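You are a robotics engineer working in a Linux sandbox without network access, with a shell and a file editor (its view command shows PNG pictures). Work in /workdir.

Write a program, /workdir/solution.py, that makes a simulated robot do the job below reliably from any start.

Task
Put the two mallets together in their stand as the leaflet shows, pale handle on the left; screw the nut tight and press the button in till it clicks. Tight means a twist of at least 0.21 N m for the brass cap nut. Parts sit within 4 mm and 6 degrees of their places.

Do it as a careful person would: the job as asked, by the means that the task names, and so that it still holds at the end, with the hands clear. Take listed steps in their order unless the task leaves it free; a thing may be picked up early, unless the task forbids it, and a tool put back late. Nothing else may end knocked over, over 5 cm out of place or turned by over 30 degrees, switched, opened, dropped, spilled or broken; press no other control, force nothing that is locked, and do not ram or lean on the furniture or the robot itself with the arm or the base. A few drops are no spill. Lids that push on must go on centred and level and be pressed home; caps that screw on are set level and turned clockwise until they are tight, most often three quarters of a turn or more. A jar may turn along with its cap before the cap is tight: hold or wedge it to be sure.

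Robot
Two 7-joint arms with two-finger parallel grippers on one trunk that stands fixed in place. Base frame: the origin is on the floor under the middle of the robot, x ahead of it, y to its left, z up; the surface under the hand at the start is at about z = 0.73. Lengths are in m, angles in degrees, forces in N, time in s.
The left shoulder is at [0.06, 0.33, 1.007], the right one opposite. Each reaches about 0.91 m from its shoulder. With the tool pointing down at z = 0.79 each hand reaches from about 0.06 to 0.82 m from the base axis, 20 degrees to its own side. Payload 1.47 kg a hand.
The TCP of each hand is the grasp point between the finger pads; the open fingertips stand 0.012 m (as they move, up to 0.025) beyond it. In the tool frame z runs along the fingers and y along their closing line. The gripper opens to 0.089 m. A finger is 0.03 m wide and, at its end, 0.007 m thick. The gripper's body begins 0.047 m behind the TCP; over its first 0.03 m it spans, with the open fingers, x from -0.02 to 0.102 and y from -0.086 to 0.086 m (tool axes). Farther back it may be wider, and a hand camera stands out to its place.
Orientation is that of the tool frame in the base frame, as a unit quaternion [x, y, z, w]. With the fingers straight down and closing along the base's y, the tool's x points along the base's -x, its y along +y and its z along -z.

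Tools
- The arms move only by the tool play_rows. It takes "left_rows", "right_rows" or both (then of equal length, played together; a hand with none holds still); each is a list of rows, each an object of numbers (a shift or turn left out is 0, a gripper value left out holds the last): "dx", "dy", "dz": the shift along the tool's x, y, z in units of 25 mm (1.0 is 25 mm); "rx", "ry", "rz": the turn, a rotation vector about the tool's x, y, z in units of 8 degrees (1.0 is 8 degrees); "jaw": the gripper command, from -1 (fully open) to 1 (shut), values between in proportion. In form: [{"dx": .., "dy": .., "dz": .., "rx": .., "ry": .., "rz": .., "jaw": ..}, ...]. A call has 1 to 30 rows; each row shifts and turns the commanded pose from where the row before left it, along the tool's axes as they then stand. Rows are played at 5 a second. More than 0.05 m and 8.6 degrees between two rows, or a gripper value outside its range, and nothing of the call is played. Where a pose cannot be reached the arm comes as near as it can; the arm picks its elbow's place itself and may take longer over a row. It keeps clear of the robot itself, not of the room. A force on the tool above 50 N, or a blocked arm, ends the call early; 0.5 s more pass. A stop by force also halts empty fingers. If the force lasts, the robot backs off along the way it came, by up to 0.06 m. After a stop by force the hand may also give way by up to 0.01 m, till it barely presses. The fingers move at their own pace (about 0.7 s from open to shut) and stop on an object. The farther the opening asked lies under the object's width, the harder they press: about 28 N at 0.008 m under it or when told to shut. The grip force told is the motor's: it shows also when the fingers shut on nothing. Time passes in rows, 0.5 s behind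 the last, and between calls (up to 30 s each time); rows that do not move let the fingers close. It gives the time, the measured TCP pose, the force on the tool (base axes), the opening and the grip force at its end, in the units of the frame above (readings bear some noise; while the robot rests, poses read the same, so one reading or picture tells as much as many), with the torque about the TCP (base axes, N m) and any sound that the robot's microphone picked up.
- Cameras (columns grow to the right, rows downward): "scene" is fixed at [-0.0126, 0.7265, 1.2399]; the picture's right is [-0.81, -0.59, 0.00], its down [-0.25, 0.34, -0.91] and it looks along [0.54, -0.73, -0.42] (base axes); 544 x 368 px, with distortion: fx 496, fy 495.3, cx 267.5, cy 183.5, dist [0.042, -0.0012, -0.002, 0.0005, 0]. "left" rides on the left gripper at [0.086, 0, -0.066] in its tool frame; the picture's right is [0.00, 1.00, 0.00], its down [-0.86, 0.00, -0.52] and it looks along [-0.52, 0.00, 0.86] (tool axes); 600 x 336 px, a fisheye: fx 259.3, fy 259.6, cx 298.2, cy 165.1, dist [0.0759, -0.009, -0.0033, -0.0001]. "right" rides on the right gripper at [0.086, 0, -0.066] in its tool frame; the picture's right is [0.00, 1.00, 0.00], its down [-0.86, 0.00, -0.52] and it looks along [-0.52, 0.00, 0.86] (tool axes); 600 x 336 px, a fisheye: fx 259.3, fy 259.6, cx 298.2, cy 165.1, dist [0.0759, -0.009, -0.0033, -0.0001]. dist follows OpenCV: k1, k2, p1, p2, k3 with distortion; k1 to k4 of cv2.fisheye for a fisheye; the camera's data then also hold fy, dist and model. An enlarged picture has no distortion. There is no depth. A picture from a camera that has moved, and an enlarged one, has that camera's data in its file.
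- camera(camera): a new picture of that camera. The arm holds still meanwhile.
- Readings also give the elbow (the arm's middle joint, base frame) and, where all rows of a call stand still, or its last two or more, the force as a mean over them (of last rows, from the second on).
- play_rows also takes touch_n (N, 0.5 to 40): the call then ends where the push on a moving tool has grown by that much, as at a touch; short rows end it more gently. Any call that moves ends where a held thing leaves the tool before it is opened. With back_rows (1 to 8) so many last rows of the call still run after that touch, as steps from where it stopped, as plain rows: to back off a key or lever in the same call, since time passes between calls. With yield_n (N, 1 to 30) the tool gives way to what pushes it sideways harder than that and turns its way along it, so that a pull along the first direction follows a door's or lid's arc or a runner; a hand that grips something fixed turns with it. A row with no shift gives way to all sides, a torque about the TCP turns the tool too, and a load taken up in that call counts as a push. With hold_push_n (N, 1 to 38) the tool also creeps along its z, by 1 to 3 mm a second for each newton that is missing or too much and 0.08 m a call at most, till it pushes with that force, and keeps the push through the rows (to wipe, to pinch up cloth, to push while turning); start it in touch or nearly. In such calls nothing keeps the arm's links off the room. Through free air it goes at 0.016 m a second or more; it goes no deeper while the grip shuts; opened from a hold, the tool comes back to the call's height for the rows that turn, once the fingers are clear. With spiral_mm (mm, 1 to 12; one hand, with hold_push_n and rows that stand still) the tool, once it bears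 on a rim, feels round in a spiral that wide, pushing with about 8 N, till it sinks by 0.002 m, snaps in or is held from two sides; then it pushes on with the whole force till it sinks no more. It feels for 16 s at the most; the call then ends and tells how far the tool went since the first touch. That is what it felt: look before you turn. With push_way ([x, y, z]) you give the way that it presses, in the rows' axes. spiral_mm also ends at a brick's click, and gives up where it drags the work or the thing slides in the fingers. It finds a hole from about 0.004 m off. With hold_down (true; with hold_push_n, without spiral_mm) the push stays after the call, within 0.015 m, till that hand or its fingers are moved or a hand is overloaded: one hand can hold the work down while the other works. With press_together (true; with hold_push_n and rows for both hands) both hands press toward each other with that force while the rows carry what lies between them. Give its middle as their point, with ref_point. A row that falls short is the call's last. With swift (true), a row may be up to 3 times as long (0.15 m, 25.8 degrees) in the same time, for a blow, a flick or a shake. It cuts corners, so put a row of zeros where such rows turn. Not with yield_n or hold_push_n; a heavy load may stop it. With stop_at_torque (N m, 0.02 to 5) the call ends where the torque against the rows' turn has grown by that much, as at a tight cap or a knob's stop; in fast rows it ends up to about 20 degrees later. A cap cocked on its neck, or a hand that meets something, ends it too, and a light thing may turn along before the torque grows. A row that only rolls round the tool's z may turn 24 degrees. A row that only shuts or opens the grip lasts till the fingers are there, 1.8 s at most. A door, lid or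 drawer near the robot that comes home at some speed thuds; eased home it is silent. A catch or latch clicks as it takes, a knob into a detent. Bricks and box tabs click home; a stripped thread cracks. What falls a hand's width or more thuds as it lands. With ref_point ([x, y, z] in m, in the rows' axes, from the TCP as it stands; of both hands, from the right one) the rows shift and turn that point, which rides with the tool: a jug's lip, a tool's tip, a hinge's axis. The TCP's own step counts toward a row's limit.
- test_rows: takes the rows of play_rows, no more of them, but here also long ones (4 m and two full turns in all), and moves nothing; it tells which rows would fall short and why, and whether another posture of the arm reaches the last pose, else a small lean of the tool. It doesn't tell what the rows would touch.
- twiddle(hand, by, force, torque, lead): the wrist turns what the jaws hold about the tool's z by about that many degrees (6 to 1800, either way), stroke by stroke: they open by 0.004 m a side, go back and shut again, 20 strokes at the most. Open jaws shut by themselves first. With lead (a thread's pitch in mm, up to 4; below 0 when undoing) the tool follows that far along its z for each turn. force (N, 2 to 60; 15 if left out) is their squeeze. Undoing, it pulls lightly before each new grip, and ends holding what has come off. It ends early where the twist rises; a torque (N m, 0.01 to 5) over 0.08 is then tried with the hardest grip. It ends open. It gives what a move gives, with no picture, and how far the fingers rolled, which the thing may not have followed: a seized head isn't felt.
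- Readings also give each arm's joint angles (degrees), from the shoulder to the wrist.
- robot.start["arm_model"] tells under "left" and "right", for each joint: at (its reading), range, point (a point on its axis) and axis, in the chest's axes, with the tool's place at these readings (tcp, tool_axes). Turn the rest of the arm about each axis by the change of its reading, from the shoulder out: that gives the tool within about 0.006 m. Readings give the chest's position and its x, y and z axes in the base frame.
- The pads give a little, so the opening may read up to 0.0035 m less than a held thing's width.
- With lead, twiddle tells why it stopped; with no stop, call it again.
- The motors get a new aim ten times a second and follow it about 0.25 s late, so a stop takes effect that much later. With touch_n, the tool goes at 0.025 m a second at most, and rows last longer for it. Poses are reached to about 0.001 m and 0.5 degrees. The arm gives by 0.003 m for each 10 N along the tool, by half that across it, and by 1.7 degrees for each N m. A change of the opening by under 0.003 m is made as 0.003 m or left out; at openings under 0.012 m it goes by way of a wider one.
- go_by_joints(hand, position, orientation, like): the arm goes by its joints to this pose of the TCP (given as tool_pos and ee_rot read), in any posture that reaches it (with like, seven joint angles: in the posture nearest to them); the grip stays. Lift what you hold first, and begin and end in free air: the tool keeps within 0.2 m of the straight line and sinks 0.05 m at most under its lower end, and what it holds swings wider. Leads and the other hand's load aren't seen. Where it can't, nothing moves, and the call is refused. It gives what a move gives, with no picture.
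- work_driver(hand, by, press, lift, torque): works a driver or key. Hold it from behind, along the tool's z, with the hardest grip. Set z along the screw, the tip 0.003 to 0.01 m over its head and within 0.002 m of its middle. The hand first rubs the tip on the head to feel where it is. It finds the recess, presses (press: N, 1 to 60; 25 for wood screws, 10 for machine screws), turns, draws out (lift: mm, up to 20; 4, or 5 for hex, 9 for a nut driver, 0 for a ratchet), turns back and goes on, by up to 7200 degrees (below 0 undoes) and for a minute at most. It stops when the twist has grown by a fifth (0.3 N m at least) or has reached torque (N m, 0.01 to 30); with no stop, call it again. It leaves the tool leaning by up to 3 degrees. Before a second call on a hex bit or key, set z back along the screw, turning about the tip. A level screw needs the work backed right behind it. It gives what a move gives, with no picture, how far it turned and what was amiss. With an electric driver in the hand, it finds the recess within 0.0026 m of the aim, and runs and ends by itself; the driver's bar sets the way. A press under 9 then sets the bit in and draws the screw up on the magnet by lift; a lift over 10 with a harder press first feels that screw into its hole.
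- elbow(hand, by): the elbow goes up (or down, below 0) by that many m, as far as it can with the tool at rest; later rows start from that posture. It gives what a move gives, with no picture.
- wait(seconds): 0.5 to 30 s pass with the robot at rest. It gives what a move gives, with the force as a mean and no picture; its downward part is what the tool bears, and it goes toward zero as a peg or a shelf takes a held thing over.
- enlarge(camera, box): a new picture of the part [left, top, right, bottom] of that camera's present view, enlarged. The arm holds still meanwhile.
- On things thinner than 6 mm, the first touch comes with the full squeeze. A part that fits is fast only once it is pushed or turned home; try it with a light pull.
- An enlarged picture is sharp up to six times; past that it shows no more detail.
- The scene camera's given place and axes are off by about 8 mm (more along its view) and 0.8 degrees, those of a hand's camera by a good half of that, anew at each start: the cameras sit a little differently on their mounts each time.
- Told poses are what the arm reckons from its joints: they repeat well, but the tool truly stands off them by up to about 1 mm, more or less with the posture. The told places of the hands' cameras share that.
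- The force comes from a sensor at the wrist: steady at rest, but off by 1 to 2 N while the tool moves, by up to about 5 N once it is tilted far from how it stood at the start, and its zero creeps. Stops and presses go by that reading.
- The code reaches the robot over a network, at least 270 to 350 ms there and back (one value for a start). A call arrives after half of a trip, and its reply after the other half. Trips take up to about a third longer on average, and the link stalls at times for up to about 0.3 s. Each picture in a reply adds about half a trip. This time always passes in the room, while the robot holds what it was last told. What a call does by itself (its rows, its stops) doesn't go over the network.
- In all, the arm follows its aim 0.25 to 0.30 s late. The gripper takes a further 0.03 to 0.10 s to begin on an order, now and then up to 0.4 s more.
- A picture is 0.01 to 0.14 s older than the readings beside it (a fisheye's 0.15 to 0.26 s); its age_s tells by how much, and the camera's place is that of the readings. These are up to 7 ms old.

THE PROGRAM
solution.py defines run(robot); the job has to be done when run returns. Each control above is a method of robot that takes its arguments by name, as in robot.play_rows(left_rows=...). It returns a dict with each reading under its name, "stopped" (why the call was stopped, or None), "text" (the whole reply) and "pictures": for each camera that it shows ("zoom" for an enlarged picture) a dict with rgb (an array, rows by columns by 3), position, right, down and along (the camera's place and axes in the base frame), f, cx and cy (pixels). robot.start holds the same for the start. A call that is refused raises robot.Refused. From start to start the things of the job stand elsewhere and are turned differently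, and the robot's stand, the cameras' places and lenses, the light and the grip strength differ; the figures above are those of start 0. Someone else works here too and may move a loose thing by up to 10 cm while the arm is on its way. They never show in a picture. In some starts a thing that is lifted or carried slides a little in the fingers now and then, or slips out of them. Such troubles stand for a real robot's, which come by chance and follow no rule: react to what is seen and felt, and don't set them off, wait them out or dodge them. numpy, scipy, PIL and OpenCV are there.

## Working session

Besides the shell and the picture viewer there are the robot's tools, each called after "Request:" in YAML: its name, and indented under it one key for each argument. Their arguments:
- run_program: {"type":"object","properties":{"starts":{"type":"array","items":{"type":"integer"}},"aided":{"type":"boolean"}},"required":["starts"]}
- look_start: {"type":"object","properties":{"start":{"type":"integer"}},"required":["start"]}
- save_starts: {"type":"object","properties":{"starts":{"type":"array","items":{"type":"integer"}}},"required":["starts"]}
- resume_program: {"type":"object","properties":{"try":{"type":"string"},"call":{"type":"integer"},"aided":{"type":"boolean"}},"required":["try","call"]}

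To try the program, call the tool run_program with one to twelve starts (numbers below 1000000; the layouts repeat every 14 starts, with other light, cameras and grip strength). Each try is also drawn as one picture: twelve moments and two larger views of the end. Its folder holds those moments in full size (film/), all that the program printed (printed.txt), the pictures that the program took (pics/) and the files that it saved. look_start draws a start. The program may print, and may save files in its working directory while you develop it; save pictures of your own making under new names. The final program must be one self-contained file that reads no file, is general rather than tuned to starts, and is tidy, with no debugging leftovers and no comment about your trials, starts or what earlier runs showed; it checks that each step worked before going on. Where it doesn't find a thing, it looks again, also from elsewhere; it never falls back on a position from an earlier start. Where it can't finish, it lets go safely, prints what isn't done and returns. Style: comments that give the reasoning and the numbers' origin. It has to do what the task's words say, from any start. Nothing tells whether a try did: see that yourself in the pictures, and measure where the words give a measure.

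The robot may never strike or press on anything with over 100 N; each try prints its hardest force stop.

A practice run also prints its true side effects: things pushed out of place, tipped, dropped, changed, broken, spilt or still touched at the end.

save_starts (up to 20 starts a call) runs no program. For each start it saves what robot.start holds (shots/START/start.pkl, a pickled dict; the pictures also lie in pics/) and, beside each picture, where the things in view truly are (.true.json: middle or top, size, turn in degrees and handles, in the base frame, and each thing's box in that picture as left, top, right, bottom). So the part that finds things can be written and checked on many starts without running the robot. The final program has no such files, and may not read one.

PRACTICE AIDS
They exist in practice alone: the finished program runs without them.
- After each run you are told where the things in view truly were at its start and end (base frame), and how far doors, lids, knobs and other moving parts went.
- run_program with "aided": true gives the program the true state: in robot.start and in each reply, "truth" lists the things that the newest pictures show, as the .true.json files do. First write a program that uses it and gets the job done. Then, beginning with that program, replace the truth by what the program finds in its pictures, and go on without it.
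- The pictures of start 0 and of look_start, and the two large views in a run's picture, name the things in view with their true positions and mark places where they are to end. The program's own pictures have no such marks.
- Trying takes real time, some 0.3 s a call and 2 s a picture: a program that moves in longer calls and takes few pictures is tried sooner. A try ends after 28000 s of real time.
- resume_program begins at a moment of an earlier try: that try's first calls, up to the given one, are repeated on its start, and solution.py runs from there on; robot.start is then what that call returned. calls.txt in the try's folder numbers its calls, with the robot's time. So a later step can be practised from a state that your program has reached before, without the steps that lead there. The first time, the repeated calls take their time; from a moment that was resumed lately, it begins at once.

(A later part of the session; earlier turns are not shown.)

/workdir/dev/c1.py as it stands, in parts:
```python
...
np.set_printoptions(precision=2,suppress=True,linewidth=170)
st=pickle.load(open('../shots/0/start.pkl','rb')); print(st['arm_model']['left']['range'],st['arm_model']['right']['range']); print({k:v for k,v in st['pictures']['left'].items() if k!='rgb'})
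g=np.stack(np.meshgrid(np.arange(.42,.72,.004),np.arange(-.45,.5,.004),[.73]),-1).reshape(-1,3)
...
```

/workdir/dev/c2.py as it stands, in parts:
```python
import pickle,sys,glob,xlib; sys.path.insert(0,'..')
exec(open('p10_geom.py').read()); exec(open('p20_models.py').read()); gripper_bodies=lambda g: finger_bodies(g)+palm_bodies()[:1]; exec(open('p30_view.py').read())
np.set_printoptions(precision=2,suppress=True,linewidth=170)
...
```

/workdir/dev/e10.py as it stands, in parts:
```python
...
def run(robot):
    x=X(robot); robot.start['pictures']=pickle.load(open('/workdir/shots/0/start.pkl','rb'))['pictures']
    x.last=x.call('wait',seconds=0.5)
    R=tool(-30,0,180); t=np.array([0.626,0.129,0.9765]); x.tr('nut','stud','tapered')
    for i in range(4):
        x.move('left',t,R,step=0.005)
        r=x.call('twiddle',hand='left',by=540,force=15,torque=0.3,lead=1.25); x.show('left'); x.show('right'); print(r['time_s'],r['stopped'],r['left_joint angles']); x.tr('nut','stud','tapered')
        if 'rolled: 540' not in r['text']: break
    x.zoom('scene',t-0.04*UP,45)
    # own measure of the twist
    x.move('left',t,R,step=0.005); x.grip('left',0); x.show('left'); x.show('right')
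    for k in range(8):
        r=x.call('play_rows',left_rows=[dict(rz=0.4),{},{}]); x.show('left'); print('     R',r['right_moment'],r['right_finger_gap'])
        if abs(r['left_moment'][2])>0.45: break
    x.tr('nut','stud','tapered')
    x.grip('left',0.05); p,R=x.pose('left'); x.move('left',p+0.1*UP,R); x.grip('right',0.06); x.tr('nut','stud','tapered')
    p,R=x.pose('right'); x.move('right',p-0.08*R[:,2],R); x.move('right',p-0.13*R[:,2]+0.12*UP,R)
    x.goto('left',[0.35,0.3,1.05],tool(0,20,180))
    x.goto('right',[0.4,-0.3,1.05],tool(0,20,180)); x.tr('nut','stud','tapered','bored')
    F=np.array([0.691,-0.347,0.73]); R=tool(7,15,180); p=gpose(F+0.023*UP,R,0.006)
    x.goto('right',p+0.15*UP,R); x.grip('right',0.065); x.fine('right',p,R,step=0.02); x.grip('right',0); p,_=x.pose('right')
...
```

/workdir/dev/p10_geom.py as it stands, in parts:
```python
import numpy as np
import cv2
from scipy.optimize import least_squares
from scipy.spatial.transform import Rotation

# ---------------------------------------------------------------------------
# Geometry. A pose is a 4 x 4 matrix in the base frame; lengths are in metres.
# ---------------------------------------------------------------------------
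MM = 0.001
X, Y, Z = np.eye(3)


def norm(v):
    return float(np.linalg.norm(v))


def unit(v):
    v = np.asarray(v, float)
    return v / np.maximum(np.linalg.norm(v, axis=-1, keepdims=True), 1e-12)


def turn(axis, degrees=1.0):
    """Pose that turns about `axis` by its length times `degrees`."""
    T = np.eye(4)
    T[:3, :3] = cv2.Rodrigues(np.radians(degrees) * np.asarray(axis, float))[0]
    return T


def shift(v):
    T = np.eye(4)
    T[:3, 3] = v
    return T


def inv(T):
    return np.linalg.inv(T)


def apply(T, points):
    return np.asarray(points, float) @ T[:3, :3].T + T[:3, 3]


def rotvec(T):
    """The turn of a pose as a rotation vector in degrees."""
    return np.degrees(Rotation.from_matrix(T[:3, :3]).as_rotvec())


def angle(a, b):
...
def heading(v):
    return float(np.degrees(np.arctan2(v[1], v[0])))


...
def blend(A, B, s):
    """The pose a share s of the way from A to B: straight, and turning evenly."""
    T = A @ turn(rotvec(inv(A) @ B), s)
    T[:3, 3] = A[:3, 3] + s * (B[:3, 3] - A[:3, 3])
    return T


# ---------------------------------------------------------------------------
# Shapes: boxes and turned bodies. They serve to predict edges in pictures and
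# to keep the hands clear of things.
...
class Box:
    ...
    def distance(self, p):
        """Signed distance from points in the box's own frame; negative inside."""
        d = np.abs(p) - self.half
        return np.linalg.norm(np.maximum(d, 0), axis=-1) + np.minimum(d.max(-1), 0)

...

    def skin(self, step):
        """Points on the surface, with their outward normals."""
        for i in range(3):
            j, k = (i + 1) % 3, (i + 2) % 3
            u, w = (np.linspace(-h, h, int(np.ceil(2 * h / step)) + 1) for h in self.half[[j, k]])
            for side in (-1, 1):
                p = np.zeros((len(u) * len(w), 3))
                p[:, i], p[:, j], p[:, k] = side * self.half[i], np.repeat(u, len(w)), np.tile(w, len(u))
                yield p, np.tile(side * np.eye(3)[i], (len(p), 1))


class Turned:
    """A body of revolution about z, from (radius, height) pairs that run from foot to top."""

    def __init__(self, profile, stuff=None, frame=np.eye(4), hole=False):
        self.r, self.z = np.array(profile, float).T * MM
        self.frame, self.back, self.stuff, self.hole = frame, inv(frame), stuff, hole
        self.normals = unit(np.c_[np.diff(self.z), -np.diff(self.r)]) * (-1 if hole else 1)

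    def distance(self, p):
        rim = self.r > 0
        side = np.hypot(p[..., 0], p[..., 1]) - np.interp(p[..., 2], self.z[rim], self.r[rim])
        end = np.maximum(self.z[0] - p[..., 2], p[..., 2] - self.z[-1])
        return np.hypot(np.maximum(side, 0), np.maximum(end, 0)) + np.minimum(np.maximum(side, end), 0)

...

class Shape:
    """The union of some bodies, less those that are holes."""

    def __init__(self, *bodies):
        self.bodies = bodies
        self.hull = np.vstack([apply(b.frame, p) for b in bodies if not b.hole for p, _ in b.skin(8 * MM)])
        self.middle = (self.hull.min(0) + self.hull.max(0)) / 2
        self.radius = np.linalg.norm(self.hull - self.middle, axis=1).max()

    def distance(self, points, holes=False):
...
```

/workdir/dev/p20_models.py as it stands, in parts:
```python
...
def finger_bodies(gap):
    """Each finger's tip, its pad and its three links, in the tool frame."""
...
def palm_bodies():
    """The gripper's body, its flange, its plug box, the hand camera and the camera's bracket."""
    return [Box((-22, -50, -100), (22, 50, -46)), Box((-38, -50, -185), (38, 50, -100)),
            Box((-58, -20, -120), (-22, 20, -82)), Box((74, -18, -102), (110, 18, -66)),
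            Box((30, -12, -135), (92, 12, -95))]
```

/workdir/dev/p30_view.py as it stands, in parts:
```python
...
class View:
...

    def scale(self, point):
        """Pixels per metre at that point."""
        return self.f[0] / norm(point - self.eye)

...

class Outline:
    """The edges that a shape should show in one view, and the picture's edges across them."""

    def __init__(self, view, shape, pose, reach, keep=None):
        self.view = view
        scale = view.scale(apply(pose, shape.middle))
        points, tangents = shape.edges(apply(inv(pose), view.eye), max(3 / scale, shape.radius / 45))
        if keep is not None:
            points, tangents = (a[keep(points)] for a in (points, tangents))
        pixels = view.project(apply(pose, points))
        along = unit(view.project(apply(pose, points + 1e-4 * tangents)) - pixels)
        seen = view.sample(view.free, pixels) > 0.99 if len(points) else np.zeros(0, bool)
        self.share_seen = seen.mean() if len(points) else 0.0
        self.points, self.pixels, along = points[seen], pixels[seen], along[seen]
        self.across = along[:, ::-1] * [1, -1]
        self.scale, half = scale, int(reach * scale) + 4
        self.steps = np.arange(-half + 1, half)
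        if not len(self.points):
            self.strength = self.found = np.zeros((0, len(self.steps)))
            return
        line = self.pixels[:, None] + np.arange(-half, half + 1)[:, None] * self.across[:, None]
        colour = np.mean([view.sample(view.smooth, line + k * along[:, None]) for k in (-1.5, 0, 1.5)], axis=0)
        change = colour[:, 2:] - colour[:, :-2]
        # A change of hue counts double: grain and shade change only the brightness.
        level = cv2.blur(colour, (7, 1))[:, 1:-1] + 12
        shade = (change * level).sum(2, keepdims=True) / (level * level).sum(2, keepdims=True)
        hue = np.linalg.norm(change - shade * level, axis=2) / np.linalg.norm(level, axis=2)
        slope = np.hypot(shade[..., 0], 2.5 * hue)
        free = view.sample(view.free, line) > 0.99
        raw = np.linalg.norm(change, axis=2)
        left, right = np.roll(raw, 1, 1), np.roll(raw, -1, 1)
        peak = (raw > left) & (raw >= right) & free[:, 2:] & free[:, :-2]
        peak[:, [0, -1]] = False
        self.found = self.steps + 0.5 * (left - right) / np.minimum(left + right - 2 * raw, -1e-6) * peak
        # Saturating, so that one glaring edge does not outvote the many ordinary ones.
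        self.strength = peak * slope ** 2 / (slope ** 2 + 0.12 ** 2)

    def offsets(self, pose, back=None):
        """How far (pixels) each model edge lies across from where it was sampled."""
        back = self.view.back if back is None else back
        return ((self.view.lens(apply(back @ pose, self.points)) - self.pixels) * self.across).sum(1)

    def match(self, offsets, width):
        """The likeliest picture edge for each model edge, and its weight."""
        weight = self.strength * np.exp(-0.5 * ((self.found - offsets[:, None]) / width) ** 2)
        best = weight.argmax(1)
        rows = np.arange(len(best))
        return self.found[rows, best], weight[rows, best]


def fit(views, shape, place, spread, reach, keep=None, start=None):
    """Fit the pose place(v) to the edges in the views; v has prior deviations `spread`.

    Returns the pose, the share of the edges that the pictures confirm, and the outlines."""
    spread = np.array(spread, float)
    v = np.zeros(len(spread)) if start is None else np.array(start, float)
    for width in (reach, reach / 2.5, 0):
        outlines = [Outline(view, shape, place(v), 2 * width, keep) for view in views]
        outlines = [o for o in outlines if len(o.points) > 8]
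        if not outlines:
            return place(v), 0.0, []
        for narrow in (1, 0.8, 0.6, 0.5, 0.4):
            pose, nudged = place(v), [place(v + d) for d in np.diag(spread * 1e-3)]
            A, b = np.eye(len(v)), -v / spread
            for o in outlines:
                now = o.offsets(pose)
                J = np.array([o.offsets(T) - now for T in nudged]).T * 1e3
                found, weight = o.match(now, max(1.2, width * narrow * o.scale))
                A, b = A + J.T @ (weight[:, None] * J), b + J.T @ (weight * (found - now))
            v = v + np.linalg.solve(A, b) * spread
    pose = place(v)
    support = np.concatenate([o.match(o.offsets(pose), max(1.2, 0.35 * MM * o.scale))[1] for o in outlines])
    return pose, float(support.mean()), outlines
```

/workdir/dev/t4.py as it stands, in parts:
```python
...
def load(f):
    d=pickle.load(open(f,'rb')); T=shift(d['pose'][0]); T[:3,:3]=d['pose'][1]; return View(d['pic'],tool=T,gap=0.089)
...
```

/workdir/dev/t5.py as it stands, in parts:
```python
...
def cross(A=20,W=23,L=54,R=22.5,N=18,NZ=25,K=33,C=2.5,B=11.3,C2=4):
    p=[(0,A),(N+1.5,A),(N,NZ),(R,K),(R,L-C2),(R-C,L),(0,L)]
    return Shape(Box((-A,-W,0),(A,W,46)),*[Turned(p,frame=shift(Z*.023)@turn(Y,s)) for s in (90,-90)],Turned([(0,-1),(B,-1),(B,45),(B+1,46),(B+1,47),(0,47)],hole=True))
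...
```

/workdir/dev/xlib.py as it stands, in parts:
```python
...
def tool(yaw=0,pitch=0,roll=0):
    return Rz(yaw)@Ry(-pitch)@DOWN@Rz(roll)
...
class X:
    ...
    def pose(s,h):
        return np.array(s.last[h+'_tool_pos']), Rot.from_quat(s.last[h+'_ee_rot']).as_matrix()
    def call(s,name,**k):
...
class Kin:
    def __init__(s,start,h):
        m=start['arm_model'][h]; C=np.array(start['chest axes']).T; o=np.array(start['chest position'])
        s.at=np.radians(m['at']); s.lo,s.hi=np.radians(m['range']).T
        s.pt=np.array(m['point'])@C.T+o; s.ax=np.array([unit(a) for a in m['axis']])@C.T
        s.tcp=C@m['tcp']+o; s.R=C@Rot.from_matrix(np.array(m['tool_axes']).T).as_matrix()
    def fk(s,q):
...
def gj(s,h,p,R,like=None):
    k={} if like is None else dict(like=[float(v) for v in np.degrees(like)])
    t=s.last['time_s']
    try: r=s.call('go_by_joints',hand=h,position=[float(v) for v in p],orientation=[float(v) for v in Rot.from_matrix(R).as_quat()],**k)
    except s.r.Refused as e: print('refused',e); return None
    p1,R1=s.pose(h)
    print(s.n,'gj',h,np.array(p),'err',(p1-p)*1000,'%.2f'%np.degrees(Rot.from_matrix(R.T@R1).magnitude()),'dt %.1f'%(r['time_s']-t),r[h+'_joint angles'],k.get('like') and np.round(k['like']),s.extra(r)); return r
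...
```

View /workdir/m.png

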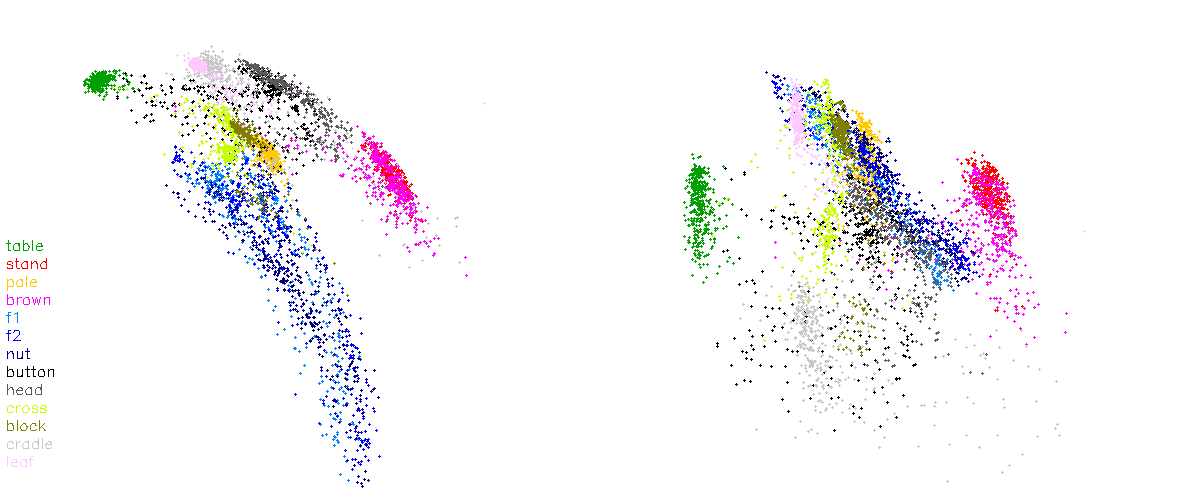

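```bash
cd /workdir/dev; mkdir -p old; cp p30_view.py old/p30_view.py; python3 - <<'EOF'
s=open('p10_geom.py').read()
s=s.replace('''import numpy as np
import cv2
from scipy.optimize import least_squares
from scipy.spatial.transform import Rotation
''','''import itertools

import cv2
import numpy as np
from scipy import ndimage
from scipy.optimize import least_squares
from scipy.sparse.csgraph import shortest_path
from scipy.spatial import cKDTree
from scipy.spatial.transform import Rotation
''')
s=s.replace('''def apply(T, points):
    return np.asarray(points, float) @ T[:3, :3].T + T[:3, 3]
''','''def apply(T, points):
    """Points moved by a pose, or by each of a stack of poses."""
    return np.asarray(points, float) @ np.swapaxes(T[..., :3, :3], -1, -2) + (T[:3, 3] if T.ndim == 2 else T[:, None, :3, 3])


def nudge(v):
    """Pose from three shifts (mm) and three turns (degrees)."""
    return shift(np.asarray(v[:3]) * MM) @ turn(v[3:6])
''')
s=s.replace('''        self.hull = np.vstack([apply(b.frame, p) for b in bodies if not b.hole for p, _ in b.skin(8 * MM)])
        self.middle = (self.hull.min(0) + self.hull.max(0)) / 2
        self.radius = np.linalg.norm(self.hull - self.middle, axis=1).max()
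''','''        self.hull = self.skin(8 * MM)
        self.middle = (self.hull.min(0) + self.hull.max(0)) / 2
        self.radius = np.linalg.norm(self.hull - self.middle, axis=1).max()
''')
a=s.index('''    def skin(self, step):
        """Surface points, their normals and what they are made of."""''')
s=s[:a]+'''    def skin(self, step, stuff=None):
        """Points about `step` apart on the outside of all bodies, or of those made of `stuff`."""
        points = np.vstack([apply(b.frame, b.skin(step)) for b in self.bodies if not b.hole and stuff in (None, b.stuff)])
        return points[self.distance(points, holes=True) < 0.5 * MM]
'''
a=s.index('''    def skin(self, step):
        """Points on the surface, with their outward normals."""'''); b=s.index('class Turned')
s=s[:a]+'''    def skin(self, step):
        lines = [np.linspace(-h, h, int(np.ceil(2 * h / step)) + 1) for h in self.half]
        points = np.stack(np.meshgrid(*lines), -1).reshape(-1, 3)
        return points[self.distance(points) > -1e-9]


'''+s[b:]
a=s.index('''    def skin(self, step):
        run ='''); b=s.index('class Shape')
s=s[:a]+'''    def skin(self, step):
        run = np.r_[0, np.cumsum(np.hypot(np.diff(self.r), np.diff(self.z)))]
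        corners = run[1:-1][(self.normals[1:] * self.normals[:-1]).sum(1) < np.cos(np.radians(35))]
        rings = []
        for s in np.r_[np.arange(0, run[-1], step), corners, run[-1]]:
            r, z = np.interp(s, run, self.r), np.interp(s, run, self.z)
            phi = np.linspace(0, 2 * np.pi, 4 * int(np.pi * r / 2 / step + 1), endpoint=False)
            rings.append(np.c_[r * np.cos(phi), r * np.sin(phi), z + 0 * phi])
        return np.vstack(rings)


'''+s[b:]
open('p10_geom.py','w').write(s)

o=open('p30_view.py').read()
lens=o[o.index('    def scale(self, point):'):o.index('class Outline:')]
outline=o[o.index('class Outline:'):o.index('def fit(')]
outline=outline.replace('def __init__(self, view, shape, pose, reach, keep=None):','def __init__(self, view, shape, pose, reach, others):')
outline=outline.replace('''        if keep is not None:
            points, tangents = (a[keep(points)] for a in (points, tangents))
''','').replace('''        seen = view.sample(view.free, pixels) > 0.99 if len(points) else np.zeros(0, bool)
        self.share_seen = seen.mean() if len(points) else 0.0
''','''        seen = view.sees(apply(pose, points), others)
''').replace('''        free = view.sample(view.free, line) > 0.99''','''        free = view.sample(view.lit, line) > 0.99''').replace('''    def offsets(self, pose, back=None):
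        """How far (pixels) each model edge lies across from where it was sampled."""
        back = self.view.back if back is None else back
        return ((self.view.lens(apply(back @ pose, self.points)) - self.pixels) * self.across).sum(1)''','''    def offsets(self, pose):
        """How far (pixels) each model edge lies across from where it was sampled."""
        return ((self.view.project(apply(pose, self.points)) - self.pixels) * self.across).sum(1)''')
new='''

# ---------------------------------------------------------------------------
# Pictures
# ---------------------------------------------------------------------------
# Colours as (log red/green, log blue/green), less the table's, which cancels a camera's cast. Light and
# shade spread each material along a line; given are its ends, its width, and the range of the
# brightness (log, against the picture's mean). All are read off pictures of the kit.
COLOURS = {
    "table": ((0.00, 0.00), (0.02, -0.02), 0.04, (-9, 9)),
    "card": ((0.20, 0.06), (0.24, 0.02), 0.035, (-0.3, 9)),
    "black": ((0.20, 0.07), (0.26, 0.02), 0.045, (-9, -0.5)),
    "dark": ((0.34, 0.03), (0.51, -0.20), 0.04, (-9, 0.4)),
    "brown": ((0.61, -0.24), (0.70, -0.48), 0.045, (-9, 9)),
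    "pale": ((0.26, -0.13), (0.37, -0.28), 0.045, (-1.0, 9)),
    "brass": ((0.27, -0.42), (0.57, -1.15), 0.08, (-9, 9)),
}


def blocked(points, eye, shape, pose, margin):
    """Which lines of sight from the points to the eye pass closer to the shape than `margin`."""
    points, eye = apply(inv(pose), points), apply(inv(pose), eye)
    way, length = unit(eye - points), np.linalg.norm(eye - points, axis=1)
    nearest = np.clip(((shape.middle - points) * way).sum(1), 0, length)
    run, end = np.maximum(nearest - shape.radius, 0), np.minimum(nearest + shape.radius, length)
    going = np.linalg.norm(points + nearest[:, None] * way - shape.middle, axis=1) < shape.radius + margin
    hit = np.zeros(len(points), bool)
    while going.any():
        # Each step is as long as the free room around the last point, so nothing is jumped over.
        room = shape.distance(points[going] + run[going, None] * way[going], holes=True) - margin
        hit[going] = room < 0
        run[going] += np.maximum(room, 2 * MM)
        going &= ~hit & (run < end)
    return hit


class View:
    """A picture, its camera, and the hand that was in front of that camera."""

    def __init__(self, picture, camera, tool, gap):
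        self.camera, self.tool, self.hand = camera, tool, Shape(*finger_bodies(gap), palm_bodies()[0])
        self.f = np.array([picture["f"], picture.get("fy", picture["f"])])
        self.centre = np.array([picture["cx"], picture["cy"]])
        self.dist = picture["dist"] if picture.get("model") == "fisheye" else None
        self.told = told_pose(picture)
        self.smooth = cv2.GaussianBlur(np.asarray(picture["rgb"], np.float32), (0, 0), 0.8)
        # A fisheye leaves the corners black.
        self.lit = cv2.erode((self.smooth.max(2) > (-1 if self.dist is None else 9)).astype(np.float32), np.ones((3, 3)))
        self.likeness = {}
        self.take_mount()

    def take_mount(self):
        """Place the camera by its mount as known now, and mark the pixels that the hand leaves free."""
        self.pose = self.told @ self.camera.mount
        self.back, self.eye = inv(self.pose), self.pose[:3, 3]
        self.free = self.lit.copy()
        for body in self.hand.bodies:
            self.paint_out(self.free, apply(self.tool @ body.frame, body.skin(15 * MM)))

    def paint_out(self, mask, points):
        """Clear the part of `mask` that the points span."""
        points = points[apply(self.back, points)[:, 2] > 0.02]
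        if len(points) > 3:
            outline = cv2.convexHull(np.clip(self.project(points), -5000, 5000).astype(np.int32))
            cv2.fillConvexPoly(mask, outline, 0)
            cv2.polylines(mask, [outline], True, 0, 7)

    def scale(self, point):
        """Pixels per metre at that point."""
        return self.f[0] / norm(point - self.eye)

    def project(self, points):
        q = apply(self.back, points)
        if self.dist is None:
            return q[..., :2] / np.maximum(q[..., 2:], 1e-3) * self.f + self.centre
        r = np.hypot(q[..., 0], q[..., 1]) + 1e-12
        t = np.minimum(np.arctan2(r, q[..., 2]), 1.5)
        return q[..., :2] * (t * np.polyval([*self.dist[::-1], 1], t * t) / r)[..., None] * self.f + self.centre

    def sample(self, image, pixels):
        """Values of `image` at any array of pixels; zero outside the picture."""
        flat = pixels.reshape(-1, 2).astype(np.float32)
        padded = np.vstack([flat, np.zeros((512 - len(flat) % 512, 2), np.float32)]).reshape(-1, 512, 2)
        values = cv2.remap(image, padded, None, cv2.INTER_LINEAR)
        return values.reshape((-1,) + image.shape[2:])[:len(flat)].reshape(pixels.shape[:-1] + image.shape[2:])

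    def sees(self, points, others):
        """Which points lie in the picture, hidden neither by the hand nor by the other things."""
        seen = self.sample(self.lit, self.project(points)) > 0.99
        for shape, pose, margin in [(self.hand, self.tool, 0.8 * MM)] + [(t.shape, t.pose, -0.3 * MM) for t in others]:
            seen[seen] = ~blocked(points[seen], self.eye, shape, pose, margin)
        return seen

    def hue(self):
        """Log red/green and log blue/green of each pixel; the added 4 calms the grain of dark pixels."""
        log = np.log(self.smooth + 4)
        return log[..., [0, 2]] - log[..., [1]]

    def made_of(self, stuff):
        """For each pixel, how likely it shows that material."""
        if not self.likeness:
            hue, level = self.hue() - self.camera.table_hue, self.smooth.mean(2) + 4
            bright = np.log(level / level[self.free > 0].mean())
            for name, (a, b, width, (darkest, brightest)) in COLOURS.items():
                line = np.subtract(b, a)
                along = np.clip((hue - a) @ line / (line @ line), 0, 1)
                off = (((hue - a - along[..., None] * line) / width) ** 2).sum(2)
                off += ((bright - np.clip(bright, darkest, brightest)) / 0.2) ** 2
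                self.likeness[name] = np.exp(-0.5 * off).astype(np.float32)
            # A pixel 2.5 widths off every line is likelier something else.
            total = sum(self.likeness.values()) + np.exp(-0.5 * 2.5 ** 2).astype(np.float32)
            self.likeness = {name: p / total for name, p in self.likeness.items()}
        return self.likeness[stuff]


def told_pose(picture):
    T = shift(picture["position"])
    T[:3, :3] = Rotation.from_matrix(np.array([picture["right"], picture["down"], picture["along"]], float).T).as_matrix()
    return T


def grid(middle, half, step):
    """A level grid of points about `middle`, x along the first axis."""
    xs, ys = (np.arange(-int(h / step), int(h / step) + 1) * step for h in np.broadcast_to(half, 2))
    return middle + xs[:, None, None] * X + ys[None, :, None] * Y


def search(views, shape, pose, half, turns, count=1):
    """Slide the shape's silhouette over the views, up to `half` from `pose` and turned by each of `turns`.

    A place scores by how much more of the shape's colour lies inside the silhouette than in a band around
    it. Returns the `count` best places as (score, pose)."""
    stuff, middle = shape.bodies[0].stuff, apply(pose, shape.middle)
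    step = float(np.clip(shape.radius / 16, 1.2 * MM, 3 * MM))
    if np.max(half) > 0.1:
        step *= 1.6
    skin, band = shape.skin(step, stuff), int(round((4 * MM + shape.radius / 30) / step))
    pad = int(1.4 * shape.radius / step) + band
    cells = grid(middle, np.add(half, pad * step), step)
    layers = []
    for view in views:
        pixels = view.project(cells)
        free = view.sample(view.free, pixels)
        if free.any():
            # The silhouette is drawn for the spot of the searched area that lies nearest under the camera.
            spot = middle + np.r_[np.clip((view.eye - middle)[:2], np.negative(half), half), 0]
            layers.append((np.dstack([free * view.sample(view.made_of(stuff), pixels), free]), view.eye - spot))
    best, best_turn = np.zeros(cells.shape[:2]), np.zeros(cells.shape[:2])
    for degrees in turns if layers else ():
        points = apply(turn(Z, degrees), apply(pose, skin) - middle)
        inside = around = 0
        for layer, eye in layers:
            flat = eye[:2] + (points[:, :2] - eye[:2]) * (eye[2] / np.maximum(eye[2] - points[:, 2:], 0.02))
            body = np.zeros((2 * pad + 1, 2 * pad + 1), np.float32)
            body[tuple(np.clip(np.round(flat / step).astype(int) + pad, 0, 2 * pad).T)] = 1
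            body = cv2.morphologyEx(body, cv2.MORPH_CLOSE, np.ones((2, 2)))
            rim = cv2.dilate(body, cv2.getStructuringElement(cv2.MORPH_ELLIPSE, (2 * band + 1,) * 2)) - body
            inside = inside + cv2.filter2D(layer, -1, body / body.sum(), borderType=cv2.BORDER_CONSTANT)
            around = around + cv2.filter2D(layer, -1, rim / rim.sum(), borderType=cv2.BORDER_CONSTANT)
        # A silhouette that is mostly out of sight cannot score fully.
        score = inside[..., 0] / np.maximum(inside[..., 1], 0.7) - around[..., 0] / np.maximum(around[..., 1], 0.3)
        best_turn[score > best] = degrees
        best = np.maximum(best, score)
    best, best_turn, cells = (a[pad:-pad, pad:-pad] for a in (best, best_turn, cells))
    found = []
    for _ in range(count):
        i = np.unravel_index(best.argmax(), best.shape)
        found.append((best[i], shift(cells[i]) @ turn(Z, best_turn[i]) @ shift(-middle) @ pose))
        best[np.linalg.norm(cells - cells[i], axis=2) < 25 * MM] = 0
    return found


'''+outline+'''def fit(views, shape, place, spread, reach, others=(), start=None):
    """Fit place(v), the shape's pose (or one for each view), to edges up to `reach` off; v has the prior
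    deviations `spread`. Returns v and the share of the shape's visible edges that the pictures confirm."""
    def poses(v):
        return np.broadcast_to(place(v), (len(views), 4, 4))

    spread = np.array(spread, float)
    v = np.zeros(len(spread)) if start is None else np.array(start, float)
    for width in (reach, reach / 2.5, 0):
        outlines = {i: Outline(view, shape, T, 2 * width, others) for i, (view, T) in enumerate(zip(views, poses(v)))}
        outlines = {i: o for i, o in outlines.items() if len(o.points) > 12}
        if not outlines:
            return v, 0.0
        for narrow in (1, 0.8, 0.6, 0.5, 0.4):
            pose, nudged = poses(v), [poses(v + d) for d in np.diag(spread * 1e-3)]
            A, b = np.eye(len(v)), -v / spread
            for i, o in outlines.items():
                now = o.offsets(pose[i])
                J = np.array([o.offsets(T[i]) - now for T in nudged]).T * 1e3
                found, weight = o.match(now, max(1.2, width * narrow * o.scale))
                A, b = A + J.T @ (weight[:, None] * J), b + J.T @ (weight * (found - now))
            v = v + np.linalg.solve(A, b) * spread
    pose = poses(v)
    support = [o.match(o.offsets(pose[i]), max(1.2, 0.35 * MM * o.scale))[1] for i, o in outlines.items()]
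    return v, float(np.concatenate(support).mean())
'''
open('p30_view.py','w').write(new)
EOF
cat > p40_arm.py <<'EOF'


# ---------------------------------------------------------------------------
# The arms
# ---------------------------------------------------------------------------
class Setback(Exception):
    """A step did not go as planned; the message tells what was seen or felt."""


class Chain:
    """An arm's kinematics, from the model that the robot gives. Joint angles are in radians."""

    def __init__(self, start, side):
        model, chest = start["arm_model"][side], shift(start["chest position"])
        chest[:3, :3] = Rotation.from_matrix(np.transpose(start["chest axes"])).as_matrix()
        self.at, (self.low, self.high) = np.radians(model["at"]), np.radians(model["range"]).T
        self.points, self.axes = apply(chest, model["point"]), unit(model["axis"]) @ chest[:3, :3].T
        self.tool = chest @ shift(model["tcp"])
        self.tool[:3, :3] = chest[:3, :3] @ Rotation.from_matrix(np.transpose(model["tool_axes"])).as_matrix()
        # The elbow is straight at 23 degrees; the arm itself stops short of that, so stay 15 degrees off.
        self.low[3] = np.radians(38)
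        self.low[[4, 5, 6]] += np.radians(8)
        self.high[[3, 4, 5, 6]] -= np.radians(8)
        # First guesses for the inverse: postures with the elbow up and the hand over the table.
        guesses = np.radians(np.random.default_rng(0).uniform(
            (-80, -60, 0, 40, -165, -85, -165), (80, 80, 0, 170, 165, 165, 165), (150000, 7)))
        poses = self.forward(guesses)[0]
        useful = (poses[:, 0, 3] > 0.3) & (np.abs(poses[:, 2, 3] - TABLE - 0.2) < 0.25) & (poses[:, 2, 2] < 0.2)
        self.guesses, self.tree = guesses[useful], cKDTree(self.key(poses[useful]))

    @staticmethod
    def key(poses):
        return np.c_[poses[:, :3, 3], 0.15 * poses[:, :3, 0], 0.25 * poses[:, :3, 2]]

    def forward(self, q):
        """For a stack of postures: the tool poses, and a point on each joint's axis with that axis."""
        R, t, points, axes = np.eye(3), np.zeros(3), [], []
        for j in range(7):
            points.append(np.broadcast_to(R @ self.points[j] + t, (len(q), 3)))
            axes.append(np.broadcast_to(R @ self.axes[j], (len(q), 3)))
            K, a = np.cross(np.eye(3), self.axes[j]), (q[:, j] - self.at[j])[:, None, None]
            R = R @ (np.eye(3) + np.sin(a) * K + (1 - np.cos(a)) * (K @ K))
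            t = points[-1] - R @ self.points[j]
        T = np.tile(np.eye(4), (len(q), 1, 1))
        T[:, :3, :3], T[:, :3, 3] = R, t
        return T @ self.tool, np.stack(points, 1), np.stack(axes, 1)

    def solve(self, poses, q, rounds=24):
        """Postures near q for a stack of poses (damped least squares), and which of them get there."""
        for i in range(rounds):
            T, points, axes = self.forward(q)
            twist = Rotation.from_matrix(poses[:, :3, :3] @ T[:, :3, :3].transpose(0, 2, 1)).as_rotvec()
            error = np.c_[poses[:, :3, 3] - T[:, :3, 3], 0.3 * twist]
            J = np.concatenate([np.cross(axes, T[:, None, :3, 3] - points), 0.3 * axes], 2)
            # The spare freedom is spent on keeping the elbow up.
            drift = -0.4 * q * np.eye(7)[2] * (i < rounds - 6)
            wanted = error - (drift[:, None] @ J)[:, 0]
            move = drift + (J @ np.linalg.solve(J.transpose(0, 2, 1) @ J + 2e-4 * np.eye(6), wanted[..., None]))[..., 0]
            q = np.clip(q + move / np.maximum(1, np.abs(move).max(1, keepdims=True) / 0.35), self.low, self.high)
        return q, np.linalg.norm(error, axis=1) < 0.7 * MM

    def strain(self, q):
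        """How ill a posture lends itself to straight moves: near a stop, stretched, or with the wrist in line."""
        stop = np.degrees(np.minimum(q - self.low, self.high - q))
        return np.exp(-stop / 10).sum(1) + 0.7 * np.exp(-(np.degrees(q[:, 5]) / 14) ** 2) + 0.3 * np.abs(q[:, 2])

    def links(self, q):
        """Balls (centres and radii) that cover the arm from the shoulder to the flange."""
        T, points, _ = self.forward(q)
        # The forearm leaves the elbow sideways before it runs along the axis of the fifth joint.
        line = np.stack([points[:, 1], points[:, 3], points[:, 5], apply(T, [-0.247 * Z])[:, 0], apply(T, [-0.19 * Z])[:, 0]], 1)
        balls = [(line[:, i] + s * (line[:, i + 1] - line[:, i]), radius)
                 for i, (count, radius) in enumerate(((4, 0.08), (8, 0.07), (3, 0.058), (3, 0.048)))
                 for s in np.linspace(0, 1, count)]
        return np.stack([b[0] for b in balls], 1), np.array([b[1] for b in balls])


class Camera:
    """What is learnt about a hand's camera: its true place on the mount and how it sees the table."""

    def __init__(self, seat):
        self.seat, self.mount, self.table_hue = seat, np.eye(4), None


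class Arm:
    def __init__(self, robot, side, readings, bench):
        self.robot, self.side, self.readings, self.bench = robot, side, readings, bench
        self.chain = Chain(robot.start, side)
        self.camera = Camera(inv(self.pose) @ told_pose(robot.start["pictures"][side]))
        self.outward = 1 if side == "left" else -1
        self.other = self.load = self.load_pose = None      # load_pose is in the tool frame

    # --- readings
    def call(self, control, **arguments):
        reply = getattr(self.robot, control)(**arguments)
        self.readings.update({k: v for k, v in reply.items() if k.startswith(("left_", "right_"))})
        return reply

    def reading(self, name):
        return self.readings[f"{self.side}_{name}"]

    @property
    def pose(self):
        T = shift(self.reading("tool_pos"))
        T[:3, :3] = Rotation.from_quat(self.reading("ee_rot")).as_matrix()
        return T

    @property
    def q(self):
        return np.radians(self.reading("joint angles"))

    @property
    def gap(self):
        return self.reading("finger_gap")

    def photo(self, points=None):
        """An enlarged picture of these points; without points, of the widest square."""
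        picture = self.robot.start["pictures"][self.side]
        size = np.array(picture["rgb"].shape[1::-1])
        low, high = (size - size[1]) / 2, (size + size[1]) / 2
        if points is not None:
            pixels = project(inv(self.pose @ self.camera.seat @ self.camera.mount), picture, points)
            middle = np.clip((pixels.min(0) + pixels.max(0)) / 2, 50, size - 50)
            half = np.clip(np.ptp(pixels, axis=0).max() / 2 + 8, 50, size[1] / 2)
            low, high = np.maximum(middle - half, 0), np.minimum(middle + half, size)
        reply = self.robot.enlarge(camera=self.side, box=[int(v) for v in (*low, *high)])
        return View(reply["pictures"]["zoom"], self.camera, self.pose, self.gap)

    # --- plain moves
    def play(self, rows, **options):
        return self.call("play_rows", **{f"{self.side}_rows": rows}, **options)

    def slide(self, target, step=20 * MM, **options):
        """A straight move from the pose that is read now."""
        start = self.pose
        far, degrees = norm(target[:3, 3] - start[:3, 3]), norm(rotvec(inv(start) @ target))
        count = max(1, int(np.ceil(max(far / step, degrees / 6))))
        way = [blend(start, target, i / count) for i in range(count + 1)]
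        # Rows count in 25 mm and 8 degrees.
        rows = [dict(zip(("dx", "dy", "dz", "rx", "ry", "rz"), map(float, np.r_[T[:3, 3] / 0.025, rotvec(T) / 8])))
                for T in (inv(a) @ b for a, b in zip(way, way[1:]))]
        for i in range(0, count, 30):
            reply = self.play(rows[i:i + 30], **options)
            if reply["stopped"]:
                break
        return reply

    def settle(self, target, point):
        """Correct until `point` (tool frame) is within 0.5 mm of its aim; a move alone scatters by 1 mm."""
        for _ in range(4):
            if norm(apply(self.pose, point) - apply(target, point)) < 0.5 * MM:
                break
            self.slide(target)

    def grip(self, gap):
        self.play([{"jaw": float(np.clip(1 - 2 * gap / FULL_GAP, -1, 1))}])

    def press(self, newtons, rows, **options):
        """Push straight down with that force for so many rows."""
        down = self.pose[:3, :3].T @ -Z
        return self.play([{}] * rows, hold_push_n=newtons, push_way=[float(v) for v in down], **options)

    # --- room
    def hand_room(self, poses, gap, load=None, spare=0.0, ignore=()):
        """Room (see Bench.room) around the hand at each pose; `load` is points that ride with it."""
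        fingers, palm = Shape(*finger_bodies(gap)).skin(9 * MM), Shape(*palm_bodies()).skin(18 * MM)
        points = np.vstack([fingers, palm] + ([] if load is None else [load]))
        radii = np.zeros(len(points))
        radii[len(fingers):len(fingers) + len(palm)] = 4 * MM
        spare = np.broadcast_to(spare, len(poses))[:, None]
        return np.concatenate([self.bench.room(apply(poses[i:i + 100], points), radii + spare[i:i + 100], ignore)
                               for i in range(0, len(poses), 100)])

    def balls(self, q):
        """Balls that cover the arm, the gripper and the camera."""
        centres, radii = self.chain.links(q)
        hand = np.array([(0, 0, 5), (0, 35, -45), (0, -35, -45), (0, 0, -100), (0, 0, -150), (92, 0, -84)]) * MM
        return (np.concatenate([centres, apply(self.chain.forward(q)[0], hand)], 1),
                np.r_[radii, np.array([32, 42, 42, 62, 55, 30]) * MM])

    def arm_room(self, q, beside=None):
        """Room around the arm's links in each posture, with the other arm in the posture `beside`."""
        room = self.bench.room(*self.chain.links(q))
        if beside is not None:
            (mine, radii), (theirs, their_radii) = self.balls(q), self.other.balls(beside[None])
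            apart = np.linalg.norm(mine[:, :, None] - theirs[0], axis=3) - radii[:, None] - their_radii
            room = np.minimum(room, apart.min((1, 2)) / (30 * MM))
        return room

    def postures(self, ways, beside=None):
        """For each way (tool poses passed in straight moves): the best posture at its first pose, and a cost."""
        ways, tries = np.array(ways), 4
        q = self.chain.guesses[self.chain.tree.query(self.chain.key(ways[:, 0]), tries)[1].ravel()]
        ways, cost = np.repeat(ways, tries, 0), np.zeros(len(q))
        for k in range(ways.shape[1]):
            alive = np.flatnonzero(np.isfinite(cost))
            if not len(alive):
                break
            solved, reached = self.chain.solve(ways[alive, k], q[alive], 12 if k else 24)
            room = self.arm_room(solved, beside)
            # A joint that has to swing far on so short a way would make the arm flip over.
            reached &= (room >= 0) & ((k == 0) | (np.abs(solved - q[alive]).max(1) < np.radians(45)))
            cost[alive] = np.where(reached, np.maximum(cost[alive], self.chain.strain(solved) + 1 - room), np.inf)
            q[alive] = solved
            if k == 0:
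                first = q.copy()
        # A wrist that stays near the middle of its ranges needs no wide swings from one job to the next.
        cost = (cost + 0.12 * np.abs(first[:, [4, 6]]).sum(1)).reshape(-1, tries)
        pick = cost.argmin(1)
        return first.reshape(-1, tries, 7)[np.arange(len(pick)), pick], cost.min(1)

    # --- long moves
    def load_points(self):
        return None if self.load is None else apply(self.load_pose, self.load.shape.hull)

    def route(self, goal):
        """Postures that lead to `goal` in straight joint moves, by way of raised ones where need be."""
        start = self.q
        lifts = np.radians([(0, -up, 0, bend, 0, 0, 0) for up in (0, 8, 18, 32) for bend in (0, 15)])
        nodes = np.vstack([start, goal, start + lifts[1:], goal + lifts[1:], (start + goal) / 2 + lifts[1:],
                           self.postures([[self.rest_pose()]])[0]])
        nodes[2:] = np.clip(nodes[2:], self.chain.low, self.chain.high)
        length = np.linalg.norm((nodes[:, None] - nodes) * (2, 2, 1, 2, 1, 1, 0.5), axis=2) + 0.4
        checked = set()

        def passable(a, b):
            q = np.linspace(a, b, int(np.abs(b - a).max() / np.radians(2)) + 2)
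            poses = self.chain.forward(q)[0]
            # The hand may leave and arrive close to things, but 12 degrees on it keeps 25 mm more room.
            on = np.minimum(np.abs(q - start).max(1), np.abs(q - goal).max(1))
            free = np.minimum(self.arm_room(q, self.other.q), self.hand_room(
                poses, self.gap, self.load_points(), np.minimum(on * 0.12, 25 * MM), [self.load])) >= 0
            # What is carried stays over the table, should it slip.
            over_table = poses[:, 0, 3] > min(0.42, *self.chain.forward(nodes[:2])[0][:, 0, 3] - 0.01)
            return (free | (on < np.radians(1.5))).all() and over_table.all()

        while True:
            total, before = shortest_path(length, indices=0, return_predecessors=True)
            if not np.isfinite(total[1]):
                return None
            path = [1]
            while path[0] != 0:
                path.insert(0, before[path[0]])
            for a, b in zip(path, path[1:]):
                if (a, b) not in checked and not passable(nodes[a], nodes[b]):
                    length[a, b] = length[b, a] = np.inf
                    break
                checked.add((a, b))
            else:
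                return nodes[path]

    def travel(self, pose, posture):
        """Go to the pose by the joints, in legs so short that the robot takes each of them straight."""
        path = self.route(posture)
        if path is None:
            raise Setback(f"the {self.side} arm finds no free way")
        legs = np.vstack([np.linspace(a, b, int(np.abs((b - a)[:6]).max() / np.radians(70)) + 2)[1:]
                          for a, b in zip(path, path[1:])])
        for q, T in zip(legs, [*self.chain.forward(legs)[0][:-1], pose]):
            try:
                reply = self.call("go_by_joints", hand=self.side, position=T[:3, 3].tolist(), like=np.degrees(q).tolist(),
                                  orientation=Rotation.from_matrix(T[:3, :3]).as_quat().tolist())
            except self.robot.Refused as refusal:
                raise Setback(f"the {self.side} arm refused a move: {refusal}")
            if reply["stopped"]:
                raise Setback(f"the {self.side} arm was stopped: {reply['stopped']}")

    def go_to_one_of(self, poses, costs):
        """Travel to the cheapest of the poses that is within reach and has room."""
        poses = np.array(poses)
        q, strain = self.postures(poses[:, None], self.other.q)
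        costs = costs + strain + 0.1 * np.abs(q - self.q).sum(1)
        for i in np.argsort(costs)[:np.isfinite(costs).sum()]:
            if self.hand_room(poses[i:i + 1], self.gap, self.load_points(), 15 * MM, [self.load])[0] >= 0:
                return self.travel(poses[i], q[i])
        raise Setback(f"the {self.side} arm cannot get to where it has to look from")

    def rest_pose(self):
        """Drawn back to its own side, high, and out of the other arm's way."""
        return shift([0.36, 0.36 * self.outward, TABLE + 0.33]) @ leaning(0, 20)

    def rest(self):
        if norm(self.pose[:3, 3] - self.rest_pose()[:3, 3]) > 0.01:
            self.go_to_one_of([self.rest_pose()], 0)

    def viewpoint(self, point, distance, bearing, tilt, roll):
        """The tool pose from which the camera faces `point`, `tilt` off the vertical toward `bearing`.

        With no roll the fingers show on the robot's side of the picture."""
        camera = turn(Z, bearing) @ turn(Y, -tilt) @ turn(X, 180) @ turn(Z, 90 + roll) @ shift(-distance * Z)
        return shift(point) @ camera @ inv(self.camera.seat)

    def bearing(self, point):
        return heading(point - self.chain.points[0])


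def leaning(bearing, tilt):
    """The tool pointing `tilt` off straight down toward `bearing`, with its camera on the upper side."""
    return turn(Z, bearing) @ turn(Y, -tilt) @ turn(X, 180)
EOF
python3 - <<'EOF'
import pickle,numpy as np
np.set_printoptions(precision=4,suppress=True)
st=pickle.load(open('/workdir/shots/0/start.pkl','rb')); m=st['arm_model']['right']
P=np.array(m['point']); print(P, np.linalg.norm(np.diff(np.vstack([P,m['tcp']]),axis=0),axis=1)); print(np.array(m['axis']),m['tcp'])
EOF
```

```text
[[ 0.06   -0.33    0.    ]
 [ 0.06   -0.33    0.    ]
 [ 0.0363 -0.4773  0.2522]
 [ 0.0787 -0.4525  0.2706]
 [ 0.3602 -0.2465  0.3117]
 [ 0.3602 -0.2465  0.3117]
 [ 0.4178 -0.1971  0.2146]] [0.     0.293  0.0525 0.3512 0.     0.1232 0.1498]
[[ 0.      0.      1.    ]
 [-0.9873  0.1588  0.    ]
 [-0.0809 -0.5027  0.8607]
 [-0.5834  0.724   0.3681]
 [ 0.7527  0.6522 -0.0896]
 [-0.6551  0.7555 -0.004 ]
 [ 0.0021 -0.0035 -1.    ]] [0.4181, -0.1976, 0.0648]
```

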